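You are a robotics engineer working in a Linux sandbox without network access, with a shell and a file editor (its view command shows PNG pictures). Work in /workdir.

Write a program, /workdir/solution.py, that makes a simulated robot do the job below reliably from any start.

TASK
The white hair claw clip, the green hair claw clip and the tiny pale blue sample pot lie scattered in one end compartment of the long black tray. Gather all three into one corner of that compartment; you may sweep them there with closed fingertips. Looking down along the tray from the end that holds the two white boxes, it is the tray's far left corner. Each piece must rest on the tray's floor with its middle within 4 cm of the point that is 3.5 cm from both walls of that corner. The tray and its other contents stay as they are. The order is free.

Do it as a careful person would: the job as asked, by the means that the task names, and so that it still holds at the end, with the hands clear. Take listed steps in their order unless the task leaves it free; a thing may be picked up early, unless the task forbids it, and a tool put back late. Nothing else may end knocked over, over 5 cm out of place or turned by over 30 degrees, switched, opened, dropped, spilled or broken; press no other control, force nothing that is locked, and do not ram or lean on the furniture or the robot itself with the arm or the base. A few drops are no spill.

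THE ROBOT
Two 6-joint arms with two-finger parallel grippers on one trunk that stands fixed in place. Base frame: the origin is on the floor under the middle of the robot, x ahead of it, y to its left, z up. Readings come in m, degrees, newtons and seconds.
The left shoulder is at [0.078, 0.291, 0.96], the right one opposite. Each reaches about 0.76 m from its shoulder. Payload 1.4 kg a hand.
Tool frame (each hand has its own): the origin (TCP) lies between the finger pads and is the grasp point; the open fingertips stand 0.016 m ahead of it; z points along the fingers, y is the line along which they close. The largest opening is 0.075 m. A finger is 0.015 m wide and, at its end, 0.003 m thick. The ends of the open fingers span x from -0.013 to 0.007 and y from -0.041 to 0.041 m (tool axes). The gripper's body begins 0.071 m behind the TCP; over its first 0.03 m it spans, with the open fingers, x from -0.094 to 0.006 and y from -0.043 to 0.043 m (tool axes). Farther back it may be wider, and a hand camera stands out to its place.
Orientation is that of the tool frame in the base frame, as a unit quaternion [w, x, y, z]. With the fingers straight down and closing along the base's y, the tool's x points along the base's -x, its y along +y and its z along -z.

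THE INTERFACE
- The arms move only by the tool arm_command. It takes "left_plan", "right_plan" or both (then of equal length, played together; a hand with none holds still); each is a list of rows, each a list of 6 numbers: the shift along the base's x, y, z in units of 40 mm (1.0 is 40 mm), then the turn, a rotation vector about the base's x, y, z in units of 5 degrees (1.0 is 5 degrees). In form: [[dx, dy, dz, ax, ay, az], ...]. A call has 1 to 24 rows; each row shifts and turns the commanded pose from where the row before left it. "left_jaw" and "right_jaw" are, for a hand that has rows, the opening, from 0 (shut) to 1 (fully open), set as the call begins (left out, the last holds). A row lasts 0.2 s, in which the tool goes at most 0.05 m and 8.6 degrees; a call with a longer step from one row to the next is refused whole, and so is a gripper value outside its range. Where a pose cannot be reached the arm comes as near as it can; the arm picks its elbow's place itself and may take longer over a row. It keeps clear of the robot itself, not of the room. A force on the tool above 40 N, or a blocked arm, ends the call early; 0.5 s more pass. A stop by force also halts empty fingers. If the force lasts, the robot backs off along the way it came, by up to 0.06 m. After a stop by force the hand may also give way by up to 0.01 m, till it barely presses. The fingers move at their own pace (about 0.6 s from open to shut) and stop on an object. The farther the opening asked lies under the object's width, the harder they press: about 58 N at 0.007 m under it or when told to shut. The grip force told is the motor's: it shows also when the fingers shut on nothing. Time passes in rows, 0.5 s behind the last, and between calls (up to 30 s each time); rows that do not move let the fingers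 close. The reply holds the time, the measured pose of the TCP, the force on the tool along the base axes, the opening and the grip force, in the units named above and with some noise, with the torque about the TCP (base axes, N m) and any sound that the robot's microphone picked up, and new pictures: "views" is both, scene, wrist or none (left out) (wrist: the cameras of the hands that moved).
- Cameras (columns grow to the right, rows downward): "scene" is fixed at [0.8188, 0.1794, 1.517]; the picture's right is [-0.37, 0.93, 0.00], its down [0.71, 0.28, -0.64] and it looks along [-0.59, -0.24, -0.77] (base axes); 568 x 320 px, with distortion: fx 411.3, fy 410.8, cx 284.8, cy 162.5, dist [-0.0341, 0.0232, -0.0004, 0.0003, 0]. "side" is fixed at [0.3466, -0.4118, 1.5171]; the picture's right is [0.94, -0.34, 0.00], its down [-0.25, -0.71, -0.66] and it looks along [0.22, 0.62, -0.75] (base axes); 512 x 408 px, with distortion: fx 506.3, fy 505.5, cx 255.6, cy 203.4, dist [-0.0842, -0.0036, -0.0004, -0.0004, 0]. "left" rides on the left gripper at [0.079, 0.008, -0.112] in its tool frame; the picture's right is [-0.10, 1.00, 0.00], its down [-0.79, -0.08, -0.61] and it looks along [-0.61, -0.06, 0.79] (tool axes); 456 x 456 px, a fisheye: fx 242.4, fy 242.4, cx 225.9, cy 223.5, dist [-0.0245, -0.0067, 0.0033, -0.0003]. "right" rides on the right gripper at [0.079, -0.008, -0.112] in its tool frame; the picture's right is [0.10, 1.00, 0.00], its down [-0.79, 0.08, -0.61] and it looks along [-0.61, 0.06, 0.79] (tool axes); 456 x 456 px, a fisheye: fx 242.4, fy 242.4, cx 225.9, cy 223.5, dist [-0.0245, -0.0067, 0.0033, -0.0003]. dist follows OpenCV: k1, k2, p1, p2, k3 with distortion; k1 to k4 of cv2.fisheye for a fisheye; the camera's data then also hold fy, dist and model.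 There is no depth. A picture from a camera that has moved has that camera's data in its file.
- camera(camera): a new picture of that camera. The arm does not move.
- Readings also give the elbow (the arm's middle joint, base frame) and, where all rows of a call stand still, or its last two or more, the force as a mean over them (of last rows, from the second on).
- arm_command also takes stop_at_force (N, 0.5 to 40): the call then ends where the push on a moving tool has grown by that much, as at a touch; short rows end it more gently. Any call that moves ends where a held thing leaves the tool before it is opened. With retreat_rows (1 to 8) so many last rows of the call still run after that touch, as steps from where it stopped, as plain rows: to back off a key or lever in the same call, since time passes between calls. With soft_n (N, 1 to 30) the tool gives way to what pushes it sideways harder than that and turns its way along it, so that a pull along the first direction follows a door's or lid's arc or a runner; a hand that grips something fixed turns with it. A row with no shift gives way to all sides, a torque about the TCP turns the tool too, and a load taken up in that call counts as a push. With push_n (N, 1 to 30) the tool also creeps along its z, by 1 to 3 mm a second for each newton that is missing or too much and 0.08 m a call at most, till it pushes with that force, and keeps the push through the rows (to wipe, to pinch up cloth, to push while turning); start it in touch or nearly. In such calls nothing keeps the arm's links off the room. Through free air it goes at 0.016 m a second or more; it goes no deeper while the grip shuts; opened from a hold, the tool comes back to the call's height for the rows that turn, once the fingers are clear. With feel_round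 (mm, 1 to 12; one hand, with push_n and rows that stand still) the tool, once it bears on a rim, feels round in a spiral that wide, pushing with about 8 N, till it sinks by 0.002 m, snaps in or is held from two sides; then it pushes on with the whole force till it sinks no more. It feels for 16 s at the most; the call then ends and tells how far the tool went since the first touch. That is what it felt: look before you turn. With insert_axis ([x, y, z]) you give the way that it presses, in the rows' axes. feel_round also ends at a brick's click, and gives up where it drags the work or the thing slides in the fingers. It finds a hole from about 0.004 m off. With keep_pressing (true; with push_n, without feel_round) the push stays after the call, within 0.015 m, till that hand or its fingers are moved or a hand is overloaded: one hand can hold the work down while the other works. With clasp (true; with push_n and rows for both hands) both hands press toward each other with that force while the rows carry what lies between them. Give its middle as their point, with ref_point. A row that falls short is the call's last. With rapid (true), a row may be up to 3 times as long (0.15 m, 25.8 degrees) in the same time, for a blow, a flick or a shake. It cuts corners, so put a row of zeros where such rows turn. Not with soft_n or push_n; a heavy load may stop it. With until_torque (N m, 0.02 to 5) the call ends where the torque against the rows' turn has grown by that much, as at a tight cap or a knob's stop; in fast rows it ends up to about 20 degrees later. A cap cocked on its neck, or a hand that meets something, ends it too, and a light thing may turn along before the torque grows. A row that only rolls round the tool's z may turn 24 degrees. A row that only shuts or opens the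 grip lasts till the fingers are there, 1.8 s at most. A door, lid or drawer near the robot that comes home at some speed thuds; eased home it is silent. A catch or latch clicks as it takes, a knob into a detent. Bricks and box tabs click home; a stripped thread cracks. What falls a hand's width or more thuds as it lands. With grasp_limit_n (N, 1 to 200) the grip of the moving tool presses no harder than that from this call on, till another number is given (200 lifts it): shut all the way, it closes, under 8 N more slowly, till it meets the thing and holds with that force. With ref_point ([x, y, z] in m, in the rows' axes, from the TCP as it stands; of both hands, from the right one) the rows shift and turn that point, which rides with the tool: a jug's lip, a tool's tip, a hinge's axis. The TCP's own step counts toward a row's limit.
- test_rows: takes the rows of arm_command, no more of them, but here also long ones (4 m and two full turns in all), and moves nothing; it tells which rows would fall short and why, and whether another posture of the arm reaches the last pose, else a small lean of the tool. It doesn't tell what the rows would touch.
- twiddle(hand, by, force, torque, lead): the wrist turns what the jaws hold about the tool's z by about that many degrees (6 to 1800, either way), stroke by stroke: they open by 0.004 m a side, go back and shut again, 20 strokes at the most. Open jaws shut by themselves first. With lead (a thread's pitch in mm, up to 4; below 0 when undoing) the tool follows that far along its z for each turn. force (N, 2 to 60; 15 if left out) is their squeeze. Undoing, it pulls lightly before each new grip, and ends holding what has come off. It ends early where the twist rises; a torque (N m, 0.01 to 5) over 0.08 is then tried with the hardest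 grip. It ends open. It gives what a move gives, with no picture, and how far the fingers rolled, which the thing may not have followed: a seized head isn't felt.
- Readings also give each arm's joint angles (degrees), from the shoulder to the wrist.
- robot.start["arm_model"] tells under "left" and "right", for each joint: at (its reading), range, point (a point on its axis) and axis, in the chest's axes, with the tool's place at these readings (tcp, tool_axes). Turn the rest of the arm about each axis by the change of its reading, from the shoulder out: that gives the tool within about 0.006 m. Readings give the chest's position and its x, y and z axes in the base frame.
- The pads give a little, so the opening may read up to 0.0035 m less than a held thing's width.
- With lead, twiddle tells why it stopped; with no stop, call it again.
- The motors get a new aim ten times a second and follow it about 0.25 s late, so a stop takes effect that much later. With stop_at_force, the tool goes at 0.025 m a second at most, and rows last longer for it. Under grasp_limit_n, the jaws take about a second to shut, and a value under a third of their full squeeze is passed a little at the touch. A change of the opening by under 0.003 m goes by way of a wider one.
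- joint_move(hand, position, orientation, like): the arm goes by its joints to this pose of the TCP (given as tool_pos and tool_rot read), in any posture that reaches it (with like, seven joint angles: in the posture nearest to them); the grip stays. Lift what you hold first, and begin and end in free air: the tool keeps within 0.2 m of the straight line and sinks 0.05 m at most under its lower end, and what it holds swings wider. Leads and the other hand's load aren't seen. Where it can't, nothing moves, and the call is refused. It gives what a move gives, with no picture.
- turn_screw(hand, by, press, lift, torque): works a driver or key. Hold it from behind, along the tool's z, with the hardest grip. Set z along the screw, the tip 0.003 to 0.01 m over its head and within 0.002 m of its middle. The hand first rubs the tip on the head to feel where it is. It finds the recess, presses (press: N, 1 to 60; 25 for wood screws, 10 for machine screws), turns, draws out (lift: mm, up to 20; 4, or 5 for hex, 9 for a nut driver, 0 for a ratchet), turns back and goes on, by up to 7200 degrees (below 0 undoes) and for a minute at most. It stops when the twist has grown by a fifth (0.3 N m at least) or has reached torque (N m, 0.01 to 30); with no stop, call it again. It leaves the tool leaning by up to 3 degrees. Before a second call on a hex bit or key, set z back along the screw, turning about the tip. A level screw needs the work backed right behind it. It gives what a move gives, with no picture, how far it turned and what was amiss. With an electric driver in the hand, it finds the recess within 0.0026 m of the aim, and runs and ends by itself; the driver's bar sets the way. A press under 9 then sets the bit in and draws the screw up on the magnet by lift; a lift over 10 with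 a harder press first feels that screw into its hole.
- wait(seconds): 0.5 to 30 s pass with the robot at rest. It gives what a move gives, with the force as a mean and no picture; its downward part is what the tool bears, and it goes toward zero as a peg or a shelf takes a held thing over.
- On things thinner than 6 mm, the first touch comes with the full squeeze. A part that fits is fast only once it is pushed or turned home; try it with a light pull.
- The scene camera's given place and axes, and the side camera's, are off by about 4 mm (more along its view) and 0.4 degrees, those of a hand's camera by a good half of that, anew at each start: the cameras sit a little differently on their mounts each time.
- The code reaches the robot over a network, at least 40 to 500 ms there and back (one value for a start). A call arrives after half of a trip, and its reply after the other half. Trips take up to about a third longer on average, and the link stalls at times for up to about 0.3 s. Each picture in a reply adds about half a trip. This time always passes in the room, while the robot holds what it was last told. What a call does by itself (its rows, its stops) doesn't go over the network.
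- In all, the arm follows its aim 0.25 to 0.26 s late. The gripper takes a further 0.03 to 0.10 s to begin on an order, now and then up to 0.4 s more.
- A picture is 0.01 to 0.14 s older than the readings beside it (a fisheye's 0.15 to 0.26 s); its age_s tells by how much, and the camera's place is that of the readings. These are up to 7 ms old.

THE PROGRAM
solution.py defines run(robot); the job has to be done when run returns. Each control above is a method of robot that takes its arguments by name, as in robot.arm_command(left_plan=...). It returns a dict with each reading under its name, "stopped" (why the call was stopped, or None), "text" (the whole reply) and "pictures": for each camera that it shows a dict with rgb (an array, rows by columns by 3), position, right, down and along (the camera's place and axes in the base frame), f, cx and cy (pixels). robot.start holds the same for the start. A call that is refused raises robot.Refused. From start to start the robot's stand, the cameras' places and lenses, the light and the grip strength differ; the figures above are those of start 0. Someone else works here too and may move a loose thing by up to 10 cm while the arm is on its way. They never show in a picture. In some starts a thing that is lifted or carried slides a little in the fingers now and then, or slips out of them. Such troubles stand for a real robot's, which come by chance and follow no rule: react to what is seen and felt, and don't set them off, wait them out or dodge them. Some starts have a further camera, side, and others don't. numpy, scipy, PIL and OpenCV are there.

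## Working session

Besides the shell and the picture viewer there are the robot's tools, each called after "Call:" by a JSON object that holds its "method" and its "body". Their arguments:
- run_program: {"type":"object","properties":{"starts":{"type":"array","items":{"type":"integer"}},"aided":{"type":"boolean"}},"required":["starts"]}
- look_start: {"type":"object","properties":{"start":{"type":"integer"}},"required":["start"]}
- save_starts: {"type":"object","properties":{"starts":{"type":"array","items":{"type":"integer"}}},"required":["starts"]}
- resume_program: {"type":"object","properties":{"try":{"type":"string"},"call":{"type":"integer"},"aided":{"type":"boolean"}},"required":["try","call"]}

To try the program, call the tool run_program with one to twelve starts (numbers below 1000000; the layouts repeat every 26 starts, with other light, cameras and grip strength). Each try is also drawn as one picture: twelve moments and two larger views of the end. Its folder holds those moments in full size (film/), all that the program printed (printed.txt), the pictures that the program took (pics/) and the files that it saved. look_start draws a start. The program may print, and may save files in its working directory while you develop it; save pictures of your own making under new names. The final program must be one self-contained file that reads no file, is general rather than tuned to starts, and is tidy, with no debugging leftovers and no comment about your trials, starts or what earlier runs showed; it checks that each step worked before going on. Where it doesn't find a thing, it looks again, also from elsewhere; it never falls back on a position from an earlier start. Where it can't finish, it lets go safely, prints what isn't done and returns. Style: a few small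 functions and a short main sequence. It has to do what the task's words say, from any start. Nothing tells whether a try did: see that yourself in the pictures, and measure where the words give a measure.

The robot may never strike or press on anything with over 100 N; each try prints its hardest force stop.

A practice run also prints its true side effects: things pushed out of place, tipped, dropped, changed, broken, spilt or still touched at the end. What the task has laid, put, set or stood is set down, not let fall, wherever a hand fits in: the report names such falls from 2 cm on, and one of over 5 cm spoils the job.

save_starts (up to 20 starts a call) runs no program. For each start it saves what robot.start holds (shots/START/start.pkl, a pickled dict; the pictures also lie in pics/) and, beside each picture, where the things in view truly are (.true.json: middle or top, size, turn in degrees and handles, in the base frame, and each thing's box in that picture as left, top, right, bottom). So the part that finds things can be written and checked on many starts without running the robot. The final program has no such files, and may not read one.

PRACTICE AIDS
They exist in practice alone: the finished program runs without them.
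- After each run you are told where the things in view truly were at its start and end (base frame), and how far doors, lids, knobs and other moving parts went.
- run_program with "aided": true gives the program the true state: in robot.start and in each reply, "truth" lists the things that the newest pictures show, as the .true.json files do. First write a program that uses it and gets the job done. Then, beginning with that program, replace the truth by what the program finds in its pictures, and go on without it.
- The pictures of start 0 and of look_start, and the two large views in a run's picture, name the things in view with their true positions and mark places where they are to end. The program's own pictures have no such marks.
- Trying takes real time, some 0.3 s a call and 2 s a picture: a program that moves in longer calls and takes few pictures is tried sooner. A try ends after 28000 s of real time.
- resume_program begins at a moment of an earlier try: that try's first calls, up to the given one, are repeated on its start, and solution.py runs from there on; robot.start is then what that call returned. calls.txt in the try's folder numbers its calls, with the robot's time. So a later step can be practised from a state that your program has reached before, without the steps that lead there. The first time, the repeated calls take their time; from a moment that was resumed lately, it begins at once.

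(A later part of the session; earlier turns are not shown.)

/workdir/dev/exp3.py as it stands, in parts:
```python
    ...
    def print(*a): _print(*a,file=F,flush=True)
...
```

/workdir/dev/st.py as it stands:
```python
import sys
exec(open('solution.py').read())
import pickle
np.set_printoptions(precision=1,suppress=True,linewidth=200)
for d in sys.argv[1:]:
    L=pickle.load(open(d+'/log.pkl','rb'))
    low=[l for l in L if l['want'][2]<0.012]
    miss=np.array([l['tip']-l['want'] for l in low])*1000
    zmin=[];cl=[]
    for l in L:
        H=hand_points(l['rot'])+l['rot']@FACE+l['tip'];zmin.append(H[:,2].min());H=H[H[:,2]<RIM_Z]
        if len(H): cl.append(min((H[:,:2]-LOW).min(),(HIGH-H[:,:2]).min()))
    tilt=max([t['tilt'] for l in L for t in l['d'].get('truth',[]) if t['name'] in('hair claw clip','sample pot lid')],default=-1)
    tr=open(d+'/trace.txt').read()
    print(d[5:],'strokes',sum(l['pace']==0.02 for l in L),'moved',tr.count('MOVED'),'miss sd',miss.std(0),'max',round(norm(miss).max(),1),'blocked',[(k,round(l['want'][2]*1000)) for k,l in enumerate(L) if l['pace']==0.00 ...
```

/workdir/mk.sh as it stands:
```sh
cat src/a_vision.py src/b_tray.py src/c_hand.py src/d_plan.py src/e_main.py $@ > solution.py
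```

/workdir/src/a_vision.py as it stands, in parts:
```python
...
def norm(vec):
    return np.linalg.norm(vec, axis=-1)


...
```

Call:
{"method": "run_program", "body": {"starts": [104,105,106,107,108,109,110,111,112,114]}}

```text
start 104: the program ran to its end; ended at 252 s after 62 calls; force stops 0; side effects: none; picture: runs/015_start104/film.png
truly, at the start (base frame, m): lift-out tray lash compartment top [0.5, 0.031, 0.803], turned -90.0 degrees; hair claw clip middle [0.459, 0.005, 0.816], turned -90.0 degrees; hair claw clip middle [0.453, 0.051, 0.815], turned -90.0 degrees; hoop earring middle [0.463, 0.145, 0.805], turned -80.0 degrees; blotting sheet box middle [0.466, 0.269, 0.814], turned -91.0 degrees; hair claw jaw middle [0.463, 0.051, 0.812], turned to -0.0 degrees (shut 0.0, open 50.0); lift-out tray middle [0.5, 0.15, 0.826], turned -90.0 degrees; sample pot lid middle [0.5, 0.061, 0.814], turned -90.0 degrees; hair claw jaw middle [0.47, 0.005, 0.813], turned to -0.0 degrees (shut 0.0, open 50.0); earring card middle [0.528, 0.15, 0.803], turned -76.0 degrees; hoop earring middle [0.531, 0.154, 0.805], turned 180.0 degrees; nail gem box middle [0.534, 0.269, 0.814], turned -89.0 degrees; rinsing bowl middle [0.69, 0.24, 0.828], turned -90.0 degrees; bronzer compact lid middle [0.69, 0.1, 0.813], turned to -0.0 degrees (shut 0.0, open 120.0)
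truly, at the end (base frame, m): lift-out tray lash compartment top [0.5, 0.031, 0.803], turned -90.0 degrees; hair claw clip middle [0.514, -0.002, 0.816], turned -97.0 degrees; hair claw clip middle [0.519, 0.031, 0.815], turned -106.0 degrees; hoop earring middle [0.463, 0.145, 0.805], turned -80.0 degrees; blotting sheet box middle [0.466, 0.269, 0.814], turned -91.0 degrees; lift-out tray middle [0.5, 0.15, 0.826], turned -90.0 degrees; earring card middle [0.528, 0.15, 0.803], turned -76.0 degrees; hoop earring middle [0.531, 0.154, 0.805], turned -180.0 degrees; nail gem box middle [0.534, 0.269, 0.814], turned -89.0 degrees; hair claw jaw middle [0.529, 0.028, 0.812], turned to -0.0 degrees (shut 0.0, open 50.0); hair claw jaw middle [0.525, -0.004, 0.813], turned to -0.0 degrees (shut 0.0, open 50.0); sample pot lid middle [0.546, -0.001, 0.814], turned -100.0 degrees; rinsing bowl middle [0.69, 0.24, 0.828], turned -90.0 degrees; bronzer compact lid middle [0.69, 0.1, 0.813], turned to -0.0 degrees (shut 0.0, open 120.0)
truly, parts that move: hair claw jaw turns from 0 (shut) to 50 (open) degrees: -0 at the start, -0 to -0 on the way, -0 at the end; hair claw jaw turns from 0 (shut) to 50 (open) degrees: -0 at the start, -0 to -0 on the way, -0 at the end; bronzer compact lid turns from 0 (shut) to 120 (open) degrees: -0 at the start, -0 to -0 on the way, -0 at the end; hair claw jaw turns from 0 (shut) to 50 (open) degrees: -0 at the start, -0 to -0 on the way, -0 at the end; hair claw jaw turns from 0 (shut) to 50 (open) degrees: -0 at the start, -0 to -0 on the way, -0 at the end; hair claw jaw turns from 0 (shut) to 50 (open) degrees: -0 at the start, -0 to -0 on the way, -0 at the end; hair claw jaw turns from 0 (shut) to 50 (open) degrees: -0 at the start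, -0 to -0 on the way, -0 at the end; hair claw jaw turns from 0 (shut) to 50 (open) degrees: -0 at the start, -0 to -0 on the way, -0 at the end
Done: all three pieces lie in the corner.

start 105: the program ran to its end; ended at 198 s after 63 calls; force stops 0; side effects: none; picture: runs/015_start105/film.png
truly, at the start (base frame, m): lift-out tray lash compartment top [0.5, -0.069, 0.803], turned -90.0 degrees; hair claw clip middle [0.459, -0.095, 0.816], turned -90.0 degrees; hair claw clip middle [0.453, -0.049, 0.815], turned -90.0 degrees; hair claw jaw middle [0.47, -0.095, 0.813], turned to -0.0 degrees (shut 0.0, open 50.0); hoop earring middle [0.463, 0.045, 0.805], turned -80.0 degrees; blotting sheet box middle [0.466, 0.169, 0.814], turned -91.0 degrees; hair claw jaw middle [0.463, -0.049, 0.812], turned to -0.0 degrees (shut 0.0, open 50.0); lift-out tray middle [0.5, 0.05, 0.826], turned -90.0 degrees; sample pot lid middle [0.5, -0.039, 0.814], turned -90.0 degrees; earring card middle [0.528, 0.05, 0.803], turned -76.0 degrees; hoop earring middle [0.531, 0.054, 0.805], turned 180.0 degrees; nail gem box middle [0.534, 0.169, 0.814], turned -89.0 degrees
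truly, at the end (base frame, m): lift-out tray lash compartment top [0.5, -0.069, 0.803], turned -90.0 degrees; hair claw clip middle [0.542, -0.1, 0.816], turned -95.0 degrees; hair claw clip middle [0.509, -0.075, 0.815], turned -118.0 degrees; hoop earring middle [0.463, 0.045, 0.805], turned -80.0 degrees; blotting sheet box middle [0.466, 0.169, 0.814], turned -91.0 degrees; sample pot lid middle [0.521, -0.106, 0.814], turned -93.0 degrees; lift-out tray middle [0.5, 0.05, 0.826], turned -90.0 degrees; hair claw jaw middle [0.517, -0.081, 0.812], turned to -0.0 degrees (shut 0.0, open 50.0); hair claw jaw middle [0.553, -0.101, 0.813], turned to -0.0 degrees (shut 0.0, open 50.0); earring card middle [0.528, 0.05, 0.803], turned -76.0 degrees; hoop earring middle [0.531, 0.054, 0.805], turned 180.0 degrees; nail gem box middle [0.534, 0.169, 0.814], turned -89.0 degrees
truly, parts that move: hair claw jaw turns from 0 (shut) to 50 (open) degrees: -0 at the start, -0 to -0 on the way, -0 at the end; hair claw jaw turns from 0 (shut) to 50 (open) degrees: -0 at the start, -0 to -0 on the way, -0 at the end; straightener arm turns from 0 (shut) to 7 (open) degrees: -0 at the start, -0 to -0 on the way, -0 at the end; bronzer compact lid turns from 0 (shut) to 120 (open) degrees: -0 at the start, -0 to -0 on the way, -0 at the end; hair claw jaw turns from 0 (shut) to 50 (open) degrees: -0 at the start, -0 to -0 on the way, -0 at the end; hair claw jaw turns from 0 (shut) to 50 (open) degrees: -0 at the start, -0 to -0 on the way, -0 at the end; hair claw jaw turns from 0 (shut) to 50 (open) degrees: -0 at the start, -0 to -0 on the way, -0 at the end; hair claw jaw turns from 0 (shut) to 50 (open) degrees: -0 at the start, -0 to -0 on the way, -0 at the end
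Done: all three pieces lie in the corner.

start 106: the program ran to its end; ended at 210 s after 63 calls; force stops 0; side effects: none; picture: runs/015_start106/film.png
truly, at the start (base frame, m): sample pot middle [0.55, -0.039, 0.808], turned -90.0 degrees; lift-out tray lash compartment top [0.55, -0.069, 0.803], turned -90.0 degrees; hair claw clip middle [0.509, -0.095, 0.816], turned -90.0 degrees; hair claw clip middle [0.503, -0.049, 0.815], turned -90.0 degrees; hoop earring middle [0.513, 0.045, 0.805], turned -80.0 degrees; hair claw jaw middle [0.52, -0.095, 0.813], turned to -0.0 degrees (shut 0.0, open 50.0); hair claw jaw middle [0.513, -0.049, 0.812], turned to -0.0 degrees (shut 0.0, open 50.0); blotting sheet box middle [0.516, 0.169, 0.814], turned -91.0 degrees; lift-out tray middle [0.55, 0.05, 0.826], turned -90.0 degrees; sample pot lid middle [0.55, -0.039, 0.814], turned -90.0 degrees; earring card middle [0.578, 0.05, 0.803], turned -76.0 degrees; hoop earring middle [0.581, 0.054, 0.805], turned 180.0 degrees; nail gem box middle [0.584, 0.169, 0.814], turned -89.0 degrees
truly, at the end (base frame, m): sample pot middle [0.571, -0.105, 0.808], turned -79.0 degrees; lift-out tray lash compartment top [0.55, -0.069, 0.803], turned -90.0 degrees; hair claw clip middle [0.593, -0.1, 0.816], turned -95.0 degrees; hair claw clip middle [0.571, -0.061, 0.815], turned -89.0 degrees; hoop earring middle [0.513, 0.045, 0.805], turned -80.0 degrees; blotting sheet box middle [0.516, 0.169, 0.814], turned -91.0 degrees; lift-out tray middle [0.55, 0.05, 0.826], turned -90.0 degrees; sample pot lid middle [0.571, -0.105, 0.814], turned -79.0 degrees; earring card middle [0.578, 0.05, 0.803], turned -76.0 degrees; hoop earring middle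 [0.581, 0.054, 0.805], turned -180.0 degrees; hair claw jaw middle [0.582, -0.061, 0.812], turned to -0.0 degrees (shut 0.0, open 50.0); nail gem box middle [0.584, 0.169, 0.814], turned -89.0 degrees; hair claw jaw middle [0.603, -0.102, 0.813], turned to -0.0 degrees (shut 0.0, open 50.0)
truly, parts that move: hair claw jaw turns from 0 (shut) to 50 (open) degrees: -0 at the start, -0 to -0 on the way, -0 at the end; hair claw jaw turns from 0 (shut) to 50 (open) degrees: -0 at the start, -0 to -0 on the way, -0 at the end; straightener arm turns from 0 (shut) to 7 (open) degrees: -0 at the start, -0 to -0 on the way, -0 at the end; bronzer compact lid turns from 0 (shut) to 120 (open) degrees: -0 at the start, -0 to -0 on the way, -0 at the end; hair claw jaw turns from 0 (shut) to 50 (open) degrees: -0 at the start, -0 to -0 on the way, -0 at the end; hair claw jaw turns from 0 (shut) to 50 (open) degrees: -0 at the start, -0 to -0 on the way, -0 at the end; hair claw jaw turns from 0 (shut) to 50 (open) degrees: -0 at the start, -0 to -0 on the way, -0 at the end; hair claw jaw turns from 0 (shut) to 50 (open) degrees: -0 at the start, -0 to -0 on the way, -0 at the end
Done: all three pieces lie in the corner.

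start 107: the program ran to its end; ended at 241 s after 60 calls; force stops 0; side effects: none; picture: runs/015_start107/film.png
truly, at the start (base frame, m): sample pot middle [0.5, 0.011, 0.808], turned -90.0 degrees; lift-out tray lash compartment top [0.5, -0.019, 0.803], turned -90.0 degrees; hair claw clip middle [0.459, -0.045, 0.816], turned -90.0 degrees; hair claw clip middle [0.453, 0.001, 0.815], turned -90.0 degrees; hoop earring middle [0.463, 0.095, 0.805], turned -80.0 degrees; hair claw jaw middle [0.463, 0.001, 0.812], turned to -0.0 degrees (shut 0.0, open 50.0); lift-out tray middle [0.5, 0.1, 0.826], turned -90.0 degrees; hair claw jaw middle [0.47, -0.045, 0.813], turned to -0.0 degrees (shut 0.0, open 50.0); sample pot lid middle [0.5, 0.011, 0.814], turned -90.0 degrees; blotting sheet box middle [0.466, 0.219, 0.814], turned -91.0 degrees; earring card middle [0.528, 0.1, 0.803], turned -76.0 degrees; hoop earring middle [0.531, 0.104, 0.805], turned 180.0 degrees; nail gem box middle [0.534, 0.219, 0.814], turned -89.0 degrees
truly, at the end (base frame, m): lift-out tray lash compartment top [0.5, -0.019, 0.803], turned -90.0 degrees; hair claw clip middle [0.538, -0.054, 0.816], turned -100.0 degrees; hair claw clip middle [0.532, -0.014, 0.815], turned -87.0 degrees; sample pot lid middle [0.517, -0.048, 0.814], turned -89.0 degrees; hair claw jaw middle [0.548, -0.056, 0.813], turned to -0.0 degrees (shut 0.0, open 50.0); hair claw jaw middle [0.542, -0.014, 0.812], turned to -0.0 degrees (shut 0.0, open 50.0); lift-out tray middle [0.5, 0.1, 0.826], turned -90.0 degrees; earring card middle [0.528, 0.1, 0.803], turned -76.0 degrees; hoop earring middle [0.531, 0.104, 0.805], turned 180.0 degrees; hoop earring middle [0.463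, 0.095, 0.805], turned -80.0 degrees; bronzer compact lid middle [0.69, 0.05, 0.813], turned to -0.0 degrees (shut 0.0, open 120.0); bronzer compact middle [0.69, 0.05, 0.804], turned -90.0 degrees; brow gel cap middle [0.78, 0.041, 0.808], turned 90.0 degrees; nail gem box middle [0.534, 0.219, 0.814], turned -89.0 degrees; blotting sheet box middle [0.466, 0.219, 0.814], turned -91.0 degrees; brow gel middle [0.78, 0.061, 0.808], turned 90.0 degrees
truly, parts that move: hair claw jaw turns from 0 (shut) to 50 (open) degrees: -0 at the start, -0 to -0 on the way, -0 at the end; hair claw jaw turns from 0 (shut) to 50 (open) degrees: -0 at the start, -0 to -0 on the way, -0 at the end; straightener arm turns from 0 (shut) to 7 (open) degrees: -0 at the start, -0 to -0 on the way, -0 at the end; bronzer compact lid turns from 0 (shut) to 120 (open) degrees: -0 at the start, -0 to -0 on the way, -0 at the end; hair claw jaw turns from 0 (shut) to 50 (open) degrees: -0 at the start, -0 to -0 on the way, -0 at the end; hair claw jaw turns from 0 (shut) to 50 (open) degrees: -0 at the start, -0 to -0 on the way, -0 at the end; hair claw jaw turns from 0 (shut) to 50 (open) degrees: -0 at the start, -0 to -0 on the way, -0 at the end; hair claw jaw turns from 0 (shut) to 50 (open) degrees: -0 at the start, -0 to -0 on the way, -0 at the end
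Done: all three pieces lie in the corner.

start 108: the program ran to its end; ended at 243 s after 63 calls; force stops 0; side effects: none; picture: runs/015_start108/film.png
truly, at the start (base frame, m): sample pot middle [0.5, 0.061, 0.808], turned -90.0 degrees; lift-out tray lash compartment top [0.5, 0.031, 0.803], turned -90.0 degrees; hair claw clip middle [0.459, 0.005, 0.816], turned -90.0 degrees; hair claw clip middle [0.453, 0.051, 0.815], turned -90.0 degrees; hoop earring middle [0.463, 0.145, 0.805], turned -80.0 degrees; hair claw jaw middle [0.463, 0.051, 0.812], turned to -0.0 degrees (shut 0.0, open 50.0); lift-out tray middle [0.5, 0.15, 0.826], turned -90.0 degrees; blotting sheet box middle [0.466, 0.269, 0.814], turned -91.0 degrees; hair claw jaw middle [0.47, 0.005, 0.813], turned to -0.0 degrees (shut 0.0, open 50.0); sample pot lid middle [0.5, 0.061, 0.814], turned -90.0 degrees; earring card middle [0.528, 0.15, 0.803], turned -76.0 degrees; hoop earring middle [0.531, 0.154, 0.805], turned 180.0 degrees; nail gem box middle [0.534, 0.269, 0.814], turned -89.0 degrees; bronzer compact lid middle [0.69, 0.1, 0.813], turned to -0.0 degrees (shut 0.0, open 120.0); rinsing bowl middle [0.69, 0.24, 0.828], turned -90.0 degrees; bronzer compact middle [0.69, 0.1, 0.804], turned -90.0 degrees
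truly, at the end (base frame, m): sample pot middle [0.546, -0.004, 0.808], turned -93.0 degrees; lift-out tray lash compartment top [0.5, 0.031, 0.803], turned -90.0 degrees; hair claw clip middle [0.514, -0.005, 0.816], turned -100.0 degrees; hair claw clip middle [0.533, 0.032, 0.815], turned -109.0 degrees; hoop earring middle [0.463, 0.145, 0.805], turned -80.0 degrees; lift-out tray middle [0.5, 0.15, 0.826], turned -90.0 degrees; blotting sheet box middle [0.466, 0.269, 0.814], turned -91.0 degrees; earring card middle [0.528, 0.15, 0.803], turned -76.0 degrees; hoop earring middle [0.531, 0.154, 0.805], turned 180.0 degrees; hair claw jaw middle [0.525, -0.008, 0.813], turned to -0.0 degrees (shut 0.0, open 50.0); nail gem box middle [0.534, 0.269, 0.814], turned -89.0 degrees; sample pot lid middle [0.546, -0.004, 0.814], turned -93.0 degrees; hair claw jaw middle [0.542, 0.028, 0.812], turned to -0.0 degrees (shut 0.0, open 50.0); rinsing bowl middle [0.69, 0.24, 0.828], turned -90.0 degrees
truly, parts that move: hair claw jaw turns from 0 (shut) to 50 (open) degrees: -0 at the start, -0 to -0 on the way, -0 at the end; hair claw jaw turns from 0 (shut) to 50 (open) degrees: -0 at the start, -0 to -0 on the way, -0 at the end; bronzer compact lid turns from 0 (shut) to 120 (open) degrees: -0 at the start, -0 to -0 on the way, -0 at the end; make-up case left latch turns from 0 (shut) to 120 (open) degrees: -0 at the start, -0 to -0 on the way, -0 at the end; hair claw jaw turns from 0 (shut) to 50 (open) degrees: -0 at the start, -0 to -0 on the way, -0 at the end; hair claw jaw turns from 0 (shut) to 50 (open) degrees: -0 at the start, -0 to -0 on the way, -0 at the end; hair claw jaw turns from 0 (shut) to 50 (open) degrees: -0 at the start, -0 to -0 on the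 way, -0 at the end; hair claw jaw turns from 0 (shut) to 50 (open) degrees: -0 at the start, -0 to -0 on the way, -0 at the end
Done: all three pieces lie in the corner.

start 109: the program ran to its end; ended at 219 s after 66 calls; force stops 0; side effects: none; picture: runs/015_start109/film.png
truly, at the start (base frame, m): sample pot middle [0.5, -0.039, 0.808], turned -90.0 degrees; lift-out tray lash compartment top [0.5, -0.069, 0.803], turned -90.0 degrees; hair claw clip middle [0.459, -0.095, 0.816], turned -90.0 degrees; hair claw clip middle [0.453, -0.049, 0.815], turned -90.0 degrees; hair claw jaw middle [0.47, -0.095, 0.813], turned to -0.0 degrees (shut 0.0, open 50.0); hoop earring middle [0.463, 0.045, 0.805], turned -80.0 degrees; blotting sheet box middle [0.466, 0.169, 0.814], turned -91.0 degrees; hair claw jaw middle [0.463, -0.049, 0.812], turned to -0.0 degrees (shut 0.0, open 50.0); lift-out tray middle [0.5, 0.05, 0.826], turned -90.0 degrees; sample pot lid middle [0.5, -0.039, 0.814], turned -90.0 degrees; earring card middle [0.528, 0.05, 0.803], turned -76.0 degrees; hoop earring middle [0.531, 0.054, 0.805], turned 180.0 degrees; nail gem box middle [0.534, 0.169, 0.814], turned -89.0 degrees
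truly, at the end (base frame, m): sample pot middle [0.525, -0.104, 0.808], turned -93.0 degrees; lift-out tray lash compartment top [0.5, -0.069, 0.803], turned -90.0 degrees; hair claw clip middle [0.541, -0.101, 0.816], turned -95.0 degrees; hair claw clip middle [0.517, -0.071, 0.815], turned -110.0 degrees; hoop earring middle [0.463, 0.045, 0.805], turned -80.0 degrees; blotting sheet box middle [0.466, 0.169, 0.814], turned -91.0 degrees; sample pot lid middle [0.525, -0.104, 0.814], turned -93.0 degrees; lift-out tray middle [0.5, 0.05, 0.826], turned -90.0 degrees; hair claw jaw middle [0.527, -0.075, 0.812], turned to -0.0 degrees (shut 0.0, open 50.0); hair claw jaw middle [0.552, -0.102, 0.813], turned to -0.0 degrees (shut 0.0, open 50.0); earring card middle [0.528, 0.05, 0.803], turned -76.0 degrees; hoop earring middle [0.531, 0.054, 0.805], turned 180.0 degrees; nail gem box middle [0.534, 0.169, 0.814], turned -89.0 degrees
truly, parts that move: hair claw jaw turns from 0 (shut) to 50 (open) degrees: -0 at the start, -0 to -0 on the way, -0 at the end; hair claw jaw turns from 0 (shut) to 50 (open) degrees: -0 at the start, -0 to -0 on the way, -0 at the end; straightener arm turns from 0 (shut) to 7 (open) degrees: -0 at the start, -0 to -0 on the way, -0 at the end; bronzer compact lid turns from 0 (shut) to 120 (open) degrees: -0 at the start, -0 to -0 on the way, -0 at the end; hair claw jaw turns from 0 (shut) to 50 (open) degrees: -0 at the start, -0 to -0 on the way, -0 at the end; hair claw jaw turns from 0 (shut) to 50 (open) degrees: -0 at the start, -0 to -0 on the way, -0 at the end; hair claw jaw turns from 0 (shut) to 50 (open) degrees: -0 at the start, -0 to -0 on the way, -0 at the end; hair claw jaw turns from 0 (shut) to 50 (open) degrees: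 -0 at the start, -0 to -0 on the way, -0 at the end
Done: all three pieces lie in the corner.

start 110: the program ran to its end; ended at 225 s after 64 calls; force stops 0; side effects: none; picture: runs/015_start110/film.png
truly, at the start (base frame, m): sample pot middle [0.55, -0.039, 0.808], turned -90.0 degrees; lift-out tray lash compartment top [0.55, -0.069, 0.803], turned -90.0 degrees; hair claw clip middle [0.509, -0.095, 0.816], turned -90.0 degrees; hair claw clip middle [0.503, -0.049, 0.815], turned -90.0 degrees; hair claw jaw middle [0.52, -0.095, 0.813], turned to -0.0 degrees (shut 0.0, open 50.0); hoop earring middle [0.513, 0.045, 0.805], turned -80.0 degrees; hair claw jaw middle [0.513, -0.049, 0.812], turned to -0.0 degrees (shut 0.0, open 50.0); blotting sheet box middle [0.516, 0.169, 0.814], turned -91.0 degrees; lift-out tray middle [0.55, 0.05, 0.826], turned -90.0 degrees; sample pot lid middle [0.55, -0.039, 0.814], turned -90.0 degrees; earring card middle [0.578, 0.05, 0.803], turned -76.0 degrees; hoop earring middle [0.581, 0.054, 0.805], turned 180.0 degrees; nail gem box middle [0.584, 0.169, 0.814], turned -89.0 degrees
truly, at the end (base frame, m): sample pot middle [0.572, -0.105, 0.808], turned -104.0 degrees; lift-out tray lash compartment top [0.55, -0.069, 0.803], turned -90.0 degrees; hair claw clip middle [0.593, -0.1, 0.816], turned -95.0 degrees; hair claw clip middle [0.573, -0.062, 0.815], turned -89.0 degrees; hoop earring middle [0.513, 0.045, 0.805], turned -80.0 degrees; blotting sheet box middle [0.516, 0.169, 0.814], turned -91.0 degrees; lift-out tray middle [0.55, 0.05, 0.826], turned -90.0 degrees; sample pot lid middle [0.572, -0.105, 0.814], turned -104.0 degrees; earring card middle [0.578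, 0.05, 0.803], turned -76.0 degrees; hair claw jaw middle [0.584, -0.062, 0.812], turned to -0.0 degrees (shut 0.0, open 50.0); hoop earring middle [0.581, 0.054, 0.805], turned -180.0 degrees; hair claw jaw middle [0.604, -0.101, 0.813], turned to -0.0 degrees (shut 0.0, open 50.0); nail gem box middle [0.584, 0.169, 0.814], turned -89.0 degrees
truly, parts that move: hair claw jaw turns from 0 (shut) to 50 (open) degrees: -0 at the start, -0 to -0 on the way, -0 at the end; hair claw jaw turns from 0 (shut) to 50 (open) degrees: -0 at the start, -0 to -0 on the way, -0 at the end; straightener arm turns from 0 (shut) to 7 (open) degrees: -0 at the start, -0 to -0 on the way, -0 at the end; bronzer compact lid turns from 0 (shut) to 120 (open) degrees: -0 at the start, -0 to -0 on the way, -0 at the end; hair claw jaw turns from 0 (shut) to 50 (open) degrees: -0 at the start, -0 to -0 on the way, -0 at the end; hair claw jaw turns from 0 (shut) to 50 (open) degrees: -0 at the start, -0 to -0 on the way, -0 at the end; hair claw jaw turns from 0 (shut) to 50 (open) degrees: -0 at the start, -0 to -0 on the way, -0 at the end; hair claw jaw turns from 0 (shut) to 50 (open) degrees: -0 at the start, -0 to -0 on the way, -0 at the end
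Done: all three pieces lie in the corner.

start 111: the program ran to its end; ended at 214 s after 62 calls; force stops 0; side effects: none; picture: runs/015_start111/film.png
truly, at the start (base frame, m): lift-out tray lash compartment top [0.5, -0.019, 0.803], turned -90.0 degrees; hair claw clip middle [0.459, -0.045, 0.816], turned -90.0 degrees; hair claw clip middle [0.453, 0.001, 0.815], turned -90.0 degrees; hair claw jaw middle [0.47, -0.045, 0.813], turned to -0.0 degrees (shut 0.0, open 50.0); hair claw jaw middle [0.463, 0.001, 0.812], turned to -0.0 degrees (shut 0.0, open 50.0); hoop earring middle [0.463, 0.095, 0.805], turned -80.0 degrees; lift-out tray middle [0.5, 0.1, 0.826], turned -90.0 degrees; sample pot lid middle [0.5, 0.011, 0.814], turned -90.0 degrees; blotting sheet box middle [0.466, 0.219, 0.814], turned -91.0 degrees; earring card middle [0.528, 0.1, 0.803], turned -76.0 degrees; hoop earring middle [0.531, 0.104, 0.805], turned 180.0 degrees; nail gem box middle [0.534, 0.219, 0.814], turned -89.0 degrees
truly, at the end (base frame, m): lift-out tray lash compartment top [0.5, -0.019, 0.803], turned -90.0 degrees; hair claw clip middle [0.542, -0.043, 0.816], turned -90.0 degrees; hair claw clip middle [0.519, -0.013, 0.815], turned -89.0 degrees; sample pot lid middle [0.519, -0.056, 0.814], turned -99.0 degrees; hair claw jaw middle [0.553, -0.044, 0.813], turned to -0.0 degrees (shut 0.0, open 50.0); hair claw jaw middle [0.529, -0.014, 0.812], turned to -0.0 degrees (shut 0.0, open 50.0); lift-out tray middle [0.5, 0.1, 0.826], turned -90.0 degrees; earring card middle [0.528, 0.1, 0.803], turned -76.0 degrees; hoop earring middle [0.463, 0.095, 0.805], turned -80.0 degrees; hoop earring middle [0.531, 0.104, 0.805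], turned 180.0 degrees; bronzer compact lid middle [0.69, 0.05, 0.813], turned to -0.0 degrees (shut 0.0, open 120.0); bronzer compact middle [0.69, 0.05, 0.804], turned -90.0 degrees; brow gel cap middle [0.78, 0.041, 0.808], turned 90.0 degrees; blotting sheet box middle [0.466, 0.219, 0.814], turned -91.0 degrees; nail gem box middle [0.534, 0.219, 0.814], turned -89.0 degrees; brow gel middle [0.78, 0.061, 0.808], turned 90.0 degrees
truly, parts that move: hair claw jaw turns from 0 (shut) to 50 (open) degrees: -0 at the start, -0 to -0 on the way, -0 at the end; hair claw jaw turns from 0 (shut) to 50 (open) degrees: -0 at the start, -0 to -0 on the way, -0 at the end; straightener arm turns from 0 (shut) to 7 (open) degrees: -0 at the start, -0 to -0 on the way, -0 at the end; bronzer compact lid turns from 0 (shut) to 120 (open) degrees: -0 at the start, -0 to -0 on the way, -0 at the end; hair claw jaw turns from 0 (shut) to 50 (open) degrees: -0 at the start, -0 to -0 on the way, -0 at the end; hair claw jaw turns from 0 (shut) to 50 (open) degrees: -0 at the start, -0 to -0 on the way, -0 at the end; hair claw jaw turns from 0 (shut) to 50 (open) degrees: -0 at the start, -0 to -0 on the way, -0 at the end; hair claw jaw turns from 0 (shut) to 50 (open) degrees: -0 at the start, -0 to -0 on the way, -0 at the end
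Done: all three pieces lie in the corner.

start 112: the program ran to its end; ended at 219 s after 60 calls; force stops 0; side effects: none; picture: runs/015_start112/film.png
truly, at the start (base frame, m): lift-out tray lash compartment top [0.5, 0.031, 0.803], turned -90.0 degrees; hair claw clip middle [0.459, 0.005, 0.816], turned -90.0 degrees; hair claw clip middle [0.453, 0.051, 0.815], turned -90.0 degrees; hoop earring middle [0.463, 0.145, 0.805], turned -80.0 degrees; hair claw jaw middle [0.463, 0.051, 0.812], turned to -0.0 degrees (shut 0.0, open 50.0); lift-out tray middle [0.5, 0.15, 0.826], turned -90.0 degrees; hair claw jaw middle [0.47, 0.005, 0.813], turned to -0.0 degrees (shut 0.0, open 50.0); sample pot lid middle [0.5, 0.061, 0.814], turned -90.0 degrees; blotting sheet box middle [0.466, 0.269, 0.814], turned -91.0 degrees; earring card middle [0.528, 0.15, 0.803], turned -76.0 degrees; hoop earring middle [0.531, 0.154, 0.805], turned 180.0 degrees; nail gem box middle [0.534, 0.269, 0.814], turned -89.0 degrees; bronzer compact lid middle [0.69, 0.1, 0.813], turned to -0.0 degrees (shut 0.0, open 120.0); bronzer compact middle [0.69, 0.1, 0.804], turned -90.0 degrees; rinsing bowl middle [0.69, 0.24, 0.828], turned -90.0 degrees
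truly, at the end (base frame, m): lift-out tray lash compartment top [0.5, 0.031, 0.803], turned -90.0 degrees; hair claw clip middle [0.537, -0.003, 0.816], turned -95.0 degrees; hair claw clip middle [0.509, 0.014, 0.815], turned -126.0 degrees; hoop earring middle [0.463, 0.145, 0.805], turned -80.0 degrees; lift-out tray middle [0.5, 0.15, 0.826], turned -90.0 degrees; blotting sheet box middle [0.466, 0.269, 0.814], turned -91.0 degrees; earring card middle [0.528, 0.15, 0.803], turned -76.0 degrees; hoop earring middle [0.531, 0.154, 0.805], turned 180.0 degrees; hair claw jaw middle [0.517, 0.008, 0.812], turned to -0.0 degrees (shut 0.0, open 50.0); sample pot lid middle [0.535, 0.031, 0.814], turned -88.0 degrees; hair claw jaw middle [0.548, -0.005, 0.813], turned to -0.0 degrees (shut 0.0, open 50.0); nail gem box middle [0.534, 0.269, 0.814], turned -89.0 degrees; bronzer compact lid middle [0.69, 0.1, 0.813], turned to -0.0 degrees (shut 0.0, open 120.0); bronzer compact middle [0.69, 0.1, 0.804], turned -90.0 degrees; rinsing bowl middle [0.69, 0.24, 0.828], turned -90.0 degrees
truly, parts that move: hair claw jaw turns from 0 (shut) to 50 (open) degrees: -0 at the start, -0 to -0 on the way, -0 at the end; hair claw jaw turns from 0 (shut) to 50 (open) degrees: -0 at the start, -0 to -0 on the way, -0 at the end; bronzer compact lid turns from 0 (shut) to 120 (open) degrees: -0 at the start, -0 to -0 on the way, -0 at the end; make-up case left latch turns from 0 (shut) to 120 (open) degrees: -0 at the start, -0 to -0 on the way, -0 at the end; hair claw jaw turns from 0 (shut) to 50 (open) degrees: -0 at the start, -0 to -0 on the way, -0 at the end; hair claw jaw turns from 0 (shut) to 50 (open) degrees: -0 at the start, -0 to -0 on the way, -0 at the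 end; hair claw jaw turns from 0 (shut) to 50 (open) degrees: -0 at the start, -0 to -0 on the way, -0 at the end; hair claw jaw turns from 0 (shut) to 50 (open) degrees: -0 at the start, -0 to -0 on the way, -0 at the end
Done: all three pieces lie in the corner.

start 114: the program ran to its end; ended at 266 s after 75 calls; force stops 0; side effects: none; picture: runs/015_start114/film.png
truly, at the start (base frame, m): sample pot middle [0.55, -0.039, 0.808], turned -90.0 degrees; lift-out tray lash compartment top [0.55, -0.069, 0.803], turned -90.0 degrees; hair claw clip middle [0.509, -0.095, 0.816], turned -90.0 degrees; hair claw clip middle [0.503, -0.049, 0.815], turned -90.0 degrees; hair claw jaw middle [0.52, -0.095, 0.813], turned to -0.0 degrees (shut 0.0, open 50.0); hoop earring middle [0.513, 0.045, 0.805], turned -80.0 degrees; hair claw jaw middle [0.513, -0.049, 0.812], turned to -0.0 degrees (shut 0.0, open 50.0); blotting sheet box middle [0.516, 0.169, 0.814], turned -91.0 degrees; lift-out tray middle [0.55, 0.05, 0.826], turned -90.0 degrees; sample pot lid middle [0.55, -0.039, 0.814], turned -90.0 degrees; earring card middle [0.578, 0.05, 0.803], turned -76.0 degrees; hoop earring middle [0.581, 0.054, 0.805], turned 180.0 degrees; nail gem box middle [0.584, 0.169, 0.814], turned -89.0 degrees
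truly, at the end (base frame, m): sample pot middle [0.569, -0.096, 0.808], turned -93.0 degrees; lift-out tray lash compartment top [0.55, -0.069, 0.803], turned -90.0 degrees; hair claw clip middle [0.588, -0.103, 0.816], turned -98.0 degrees; hair claw clip middle [0.571, -0.067, 0.815], turned -78.0 degrees; hoop earring middle [0.513, 0.045, 0.805], turned -80.0 degrees; blotting sheet box middle [0.516, 0.169, 0.814], turned -91.0 degrees; lift-out tray middle [0.55, 0.05, 0.826], turned -90.0 degrees; sample pot lid middle [0.569, -0.096, 0.814], turned -93.0 degrees; hair claw jaw middle [0.582, -0.066, 0.812], turned to -0.0 degrees (shut 0.0, open 50.0); earring card middle [0.578, 0.05, 0.803], turned -76.0 degrees; hoop earring middle [0.581, 0.054, 0.805], turned 180.0 degrees; hair claw jaw middle [0.599, -0.105, 0.813], turned to -0.0 degrees (shut 0.0, open 50.0); nail gem box middle [0.584, 0.169, 0.814], turned -89.0 degrees
truly, parts that move: hair claw jaw turns from 0 (shut) to 50 (open) degrees: -0 at the start, -0 to -0 on the way, -0 at the end; hair claw jaw turns from 0 (shut) to 50 (open) degrees: -0 at the start, -0 to -0 on the way, -0 at the end; straightener arm turns from 0 (shut) to 7 (open) degrees: -0 at the start, -0 to -0 on the way, -0 at the end; bronzer compact lid turns from 0 (shut) to 120 (open) degrees: -0 at the start, -0 to -0 on the way, -0 at the end; hair claw jaw turns from 0 (shut) to 50 (open) degrees: -0 at the start, -0 to -0 on the way, -0 at the end; hair claw jaw turns from 0 (shut) to 50 (open) degrees: -0 at the start, -0 to -0 on the way, -0 at the end; hair claw jaw turns from 0 (shut) to 50 (open) degrees: -0 at the start, -0 to -0 on the way, -0 at the end; hair claw jaw turns from 0 (shut) to 50 (open)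 degrees: -0 at the start, -0 to -0 on the way, -0 at the end
Done: all three pieces lie in the corner.
```

```bash
cd /workdir && sh mk.sh; python dev/st.py runs/015* | cut -c1-170; for r in runs/015*; do grep -E "^[012] " $r/trace.txt | grep -o "sh [0-9.]*" | tr '\n' ' '; grep SEEN $r/trace.txt | tail -1; done; ls runs/015_start104; cat > dev/meas.py <<'E'
import sys,numpy as np
# start trayx trayy | green clip, jaw | white clip, jaw | pot   (mm)
for l in sys.stdin:
    v=np.array(l.split(),float);g=v[1:3]+[32.9,-139.5];p=v[3:].reshape(-1,2);n=lambda x:np.linalg.norm(x-g,axis=-1)
    print(int(v[0]),'green %.0f white %.0f pot %.0f | farthest part %.0f'%(n(p[:2].mean(0)),n(p[2:4].mean(0)),n(p[4]),n(p).max()))
E
python dev/meas.py <<'E'
104 500 150 514 -2 525 -4 519 31 529 28 546 -1
105 500 50 542 -100 553 -101 509 -75 517 -81 521 -106
106 550 50 593 -100 603 -102 571 -61 582 -61 571 -105
107 500 100 538 -54 548 -56 532 -14 542 -14 517 -48
108 500 150 514 -5 525 -8 533 32 542 28 546 -4
109 500 50 541 -101 552 -102 517 -71 527 -75 525 -104
110 550 50 593 -100 604 -101 573 -62 584 -62 572 -105
111 500 100 542 -43 553 -44 519 -13 529 -14 519 -56
112 500 150 537 -3 548 -5 509 14 517 8 535 31
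114 550 50 588 -103 599 -105 571 -67 582 -66 569 -96
E
```

```text
015_start104 strokes 3 moved 0 miss sd [1.2 1.3 1.4] max 4.6 blocked [] zmin 2.7 clear 3.2 share 0.70 tilt -1 F 13
015_start105 strokes 3 moved 0 miss sd [1.  1.4 1.3] max 4.1 blocked [] zmin 3.8 clear 3.0 share 0.93 tilt -1 F 15
015_start106 strokes 3 moved 0 miss sd [1.3 1.6 2.3] max 5.9 blocked [] zmin 2.0 clear 1.5 share 0.83 tilt -1 F 11
015_start107 strokes 3 moved 0 miss sd [1.1 1.4 1.3] max 5.0 blocked [] zmin 3.2 clear 2.7 share 0.82 tilt -1 F 15
015_start108 strokes 3 moved 0 miss sd [0.9 1.6 1.5] max 4.5 blocked [] zmin 3.7 clear 2.5 share 0.74 tilt -1 F 14
015_start109 strokes 3 moved 0 miss sd [1.2 1.4 1.6] max 5.4 blocked [] zmin 1.8 clear 2.7 share 0.88 tilt -1 F 12
015_start110 strokes 3 moved 0 miss sd [1.8 1.3 2.6] max 7.1 blocked [(22, 43)] zmin 1.6 clear 1.7 share 0.82 tilt -1 F 14
015_start111 strokes 3 moved 0 miss sd [0.7 0.8 1.1] max 3.4 blocked [] zmin 3.7 clear 3.2 share 0.85 tilt -1 F 11
015_start112 strokes 3 moved 0 miss sd [1.1 1.6 1.4] max 5.4 blocked [] zmin 4.9 clear 2.4 share 0.72 tilt -1 F 12
015_start114 strokes 4 moved 0 miss sd [1.4 1.9 2.3] max 7.2 blocked [] zmin 1.8 clear 1.3 share 0.90 tilt -1 F 10
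sh 0.96 sh 0.99 sh 1.00 SEEN [('white clip', [24, -120], 21), ('green clip', [19, -152], 19), ('sample pot', [45, -150], 16)]
sh 1.00 sh 1.00 sh 0.99 SEEN [('white clip', [12, -128], 24), ('green clip', [47, -150], 17), ('sample pot', [21, -156], 20)]
sh 1.00 sh 0.98 sh 0.98 SEEN [('white clip', [26, -111], 29), ('green clip', [47, -150], 18), ('sample pot', [20, -154], 20)]
sh 0.97 sh 0.90 sh 0.88 SEEN [('white clip', [37, -114], 25), ('green clip', [44, -154], 19), ('sample pot', [16, -148], 19)]
sh 0.95 sh 0.93 sh 0.98 SEEN [('white clip', [37, -120], 20), ('green clip', [20, -156], 20), ('sample pot', [45, -152], 18)]
sh 0.98 sh 0.99 sh 0.99 SEEN [('white clip', [21, -122], 21), ('green clip', [47, -150], 18), ('sample pot', [24, -154], 17)]
sh 0.94 sh 0.97 sh 0.99 SEEN [('white clip', [28, -112], 27), ('green clip', [48, -150], 18), ('sample pot', [22, -154], 18)]
sh 0.95 sh 0.90 sh 0.86 SEEN [('white clip', [24, -113], 27), ('green clip', [48, -142], 15), ('sample pot', [19, -154], 20)]
sh 0.94 sh 0.99 sh 0.97 SEEN [('white clip', [13, -138], 20), ('green clip', [43, -154], 17), ('sample pot', [34, -118], 21)]
sh 0.96 sh 0.97 sh 0.90 SEEN [('white clip', [27, -116], 24), ('green clip', [44, -154], 18), ('sample pot', [19, -146], 15)]
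calls.txt
film
film.png
log.pkl
pics
printed.txt
solution.py
trace.txt
104 green 19 white 21 pot 17 | farthest part 25
105 green 18 white 23 pot 20 | farthest part 28
106 green 19 white 29 pot 20 | farthest part 31
107 green 19 white 26 pot 18 | farthest part 27
108 green 22 white 20 pot 20 | farthest part 24
109 green 18 white 20 pot 17 | farthest part 24
110 green 19 white 28 pot 19 | farthest part 29
111 green 15 white 27 pot 22 | farthest part 30
112 green 17 white 20 pot 21 | farthest part 24
114 green 18 white 24 pot 15 | farthest part 25
```

View /workdir/runs/015_start106/film.png

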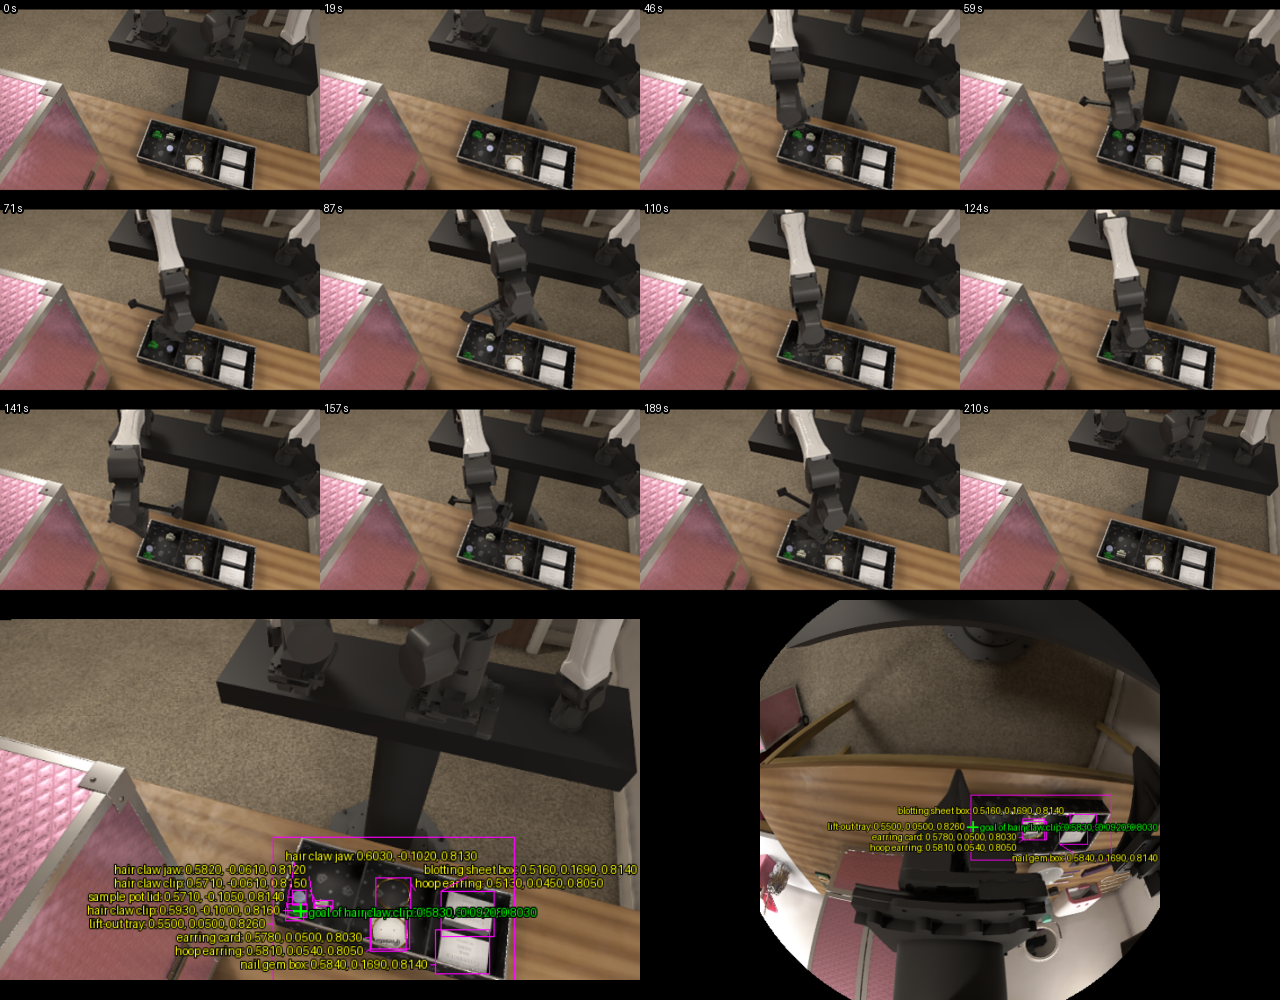

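```bash
cd /workdir && cp solution.py old/solution_v10.py; cp -r src old/src_v10; cat dev/t18.py; echo ------; cat dev/t8.py
```

```text
exec(open('dev/pl.py').read())
rng=np.random.default_rng(1);H=[setup(s) for s in range(4)]
for e in range(32):
    while True:
        spec=[(-42,-99),(-36,-144),(0,-89)];spec[e%3]=(*rng.uniform(LOW,HIGH)*1000,90+rng.normal()*30);P=mk(*spec)
        if all((p.outline>LOW).all() and (p.outline<HIGH).all() for p in P) and all((extent(a.outline)+extent(-b.outline)).min()<0 for a,b in itertools.combinations(P,2)): break
    k,Q=episode(H[e%4],P,rng,False)
    print(e%4,P[e%3].name,np.round(spec[e%3]),k,[((p.middle*1000).round().tolist(),round(norm(p.middle-GOAL)*1000)) for p in Q],'FAIL' if strays(Q,0.036) else '',flush=True)
------
exec(open('dev/pl.py').read())
rng=np.random.default_rng(0)
for s in range(4):
    hand=setup(s)
    for r in range(2):
        k,P=episode(hand,mk(*(np.array([(-42,-99),(-36,-144),(0,-89)])+rng.normal(size=(3,2)))),rng)
        print(s,k,[(p.name,(p.middle*1000).round().tolist(),round(norm(p.middle-GOAL)*1000)) for p in P])
```

```bash
cd /workdir && cat dev/pl.py; time OMP_NUM_THREADS=1 timeout 570 python dev/t18.py
```

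```text
import json,sys
exec(open('solution.py').read())
def setup(s):
    class R: start=pickle.load(open(f'shots/{s}/start.pkl','rb'))
    truth=json.load(open(f'shots/{s}/pics/000_scene.true.json'))['things']
    T=np.array([t for t in truth if t['name']=='lift-out tray'][0]['centre']);T[2]=.803
    mid=T+np.r_[(LOW+HIGH)/2,0]
    arm,idle=sorted([Arm(R,h) for h in('left','right')],key=lambda a:norm(a.points[0]-mid))
    return Hand(arm,(np.eye(3),T))
def mk(*spec):
    return [Piece(n,np.array(v[:2])/1000,np.array(v[:2])/1000+SHAPES[n]@about_z(np.radians(v[2] if len(v)>2 else 90))[:2,:2].T) for n,v in zip(SHAPES,spec)]
def simulate(P,s,rng):
    """crude contact sim: mover follows blade with drift+noise, others resolved by least penetration"""
    i=int(np.argmin([norm(p.middle-s.middle) for p in P]))
    way=about_z(DRIFT*s.last_tilt[2]+rng.normal()*0.04)[:2,:2]@s.way
    run=max(s.end-s.touch+rng.normal(-0.002,0.002),0);M=np.array([p.middle for p in P]);S=[p.outline-p.middle for p in P]
    S[i]=S[i]@about_z(rng.normal()*0.15)[:2,:2];X=[extent(x) for x in S];N=[extent(-x) for x in S]
    for _ in range(int(run/0.001)):
        M[i]+=0.001*way
        for a,b in [(i,j) for j in range(len(P)) if j!=i]+[(a,b) for a,b in itertools.permutations(range(len(P)),2) if i not in(a,b) and (M[b]-M[a])@way>0]:
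            pen=X[a]+N[b]+(M[a]-M[b])@WAYS.T;k=pen.argmin()
            if pen[k]>0: d=WAYS[k]+0.6*way;M[b]+=pen[k]*d/max(d@WAYS[k],.3)
        for k in range(len(P)): M[k]=np.clip(M[k],LOW-S[k].min(0),HIGH-S[k].max(0))
    return [Piece(p.name,m,m+x) for p,m,x in zip(P,M,S)]
def episode(hand,P,rng,verbose=True):
    for k in range(10):
        t=time.time();s=plan_stroke(hand,P)
        if s is None: break
        if verbose: print('  ',say(s),round(time.time()-t,1))
        P=simulate(P,s,rng)
    return k,P
def clearance(hand,s):
    c=[];ok=[]
    for a,z in [(s.entry,ENTRY_Z)]+[(a,SWEEP_Z) for a in np.linspace(s.landing,s.end,25)]:
        tip,rot=stroke_pose(s,a,z);H=hand_points(rot)+rot@FACE+tip;H=H[H[:,2]<RIM_Z+0.002]
        c.append(min((H[:,:2]-LOW).min(),(HIGH-H[:,:2]).min()));q,r=hand.joints_for(tip,rot);ok.append(np.degrees(min((q-hand.arm.limits[0]).min(),(hand.arm.limits[1]-q).min())))
    return min(c)*1000,min(ok)
STATS=[]
def episode(hand,P,rng,verbose=True):
    for k in range(10):
        t=time.time();s=plan_stroke(hand,P)
        if s is None: break
        c=clearance(hand,s);STATS.append([*c,s.risk*1000,(s.touch-s.entry)*1000])
        if verbose or c[0]<2.5 or c[1]<-2: print('  ',say(s),round(time.time()-t,1),'clear %.1f lim %.0f'%c)
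        P=simulate(P,s,rng)
    return k,PTraceback (most recent call last):
  File "/workdir/dev/t18.py", line 2, in <module>
    rng=np.random.default_rng(1);H=[setup(s) for s in range(4)]
                                    ~~~~~^^^
  File "<string>", line 4, in setup
  File "<string>", line 4, in R
NameError: name 'pickle' is not defined. Did you forget to import 'pickle'?

real	0m0.599s
user	0m0.517s
sys	0m0.051s
```

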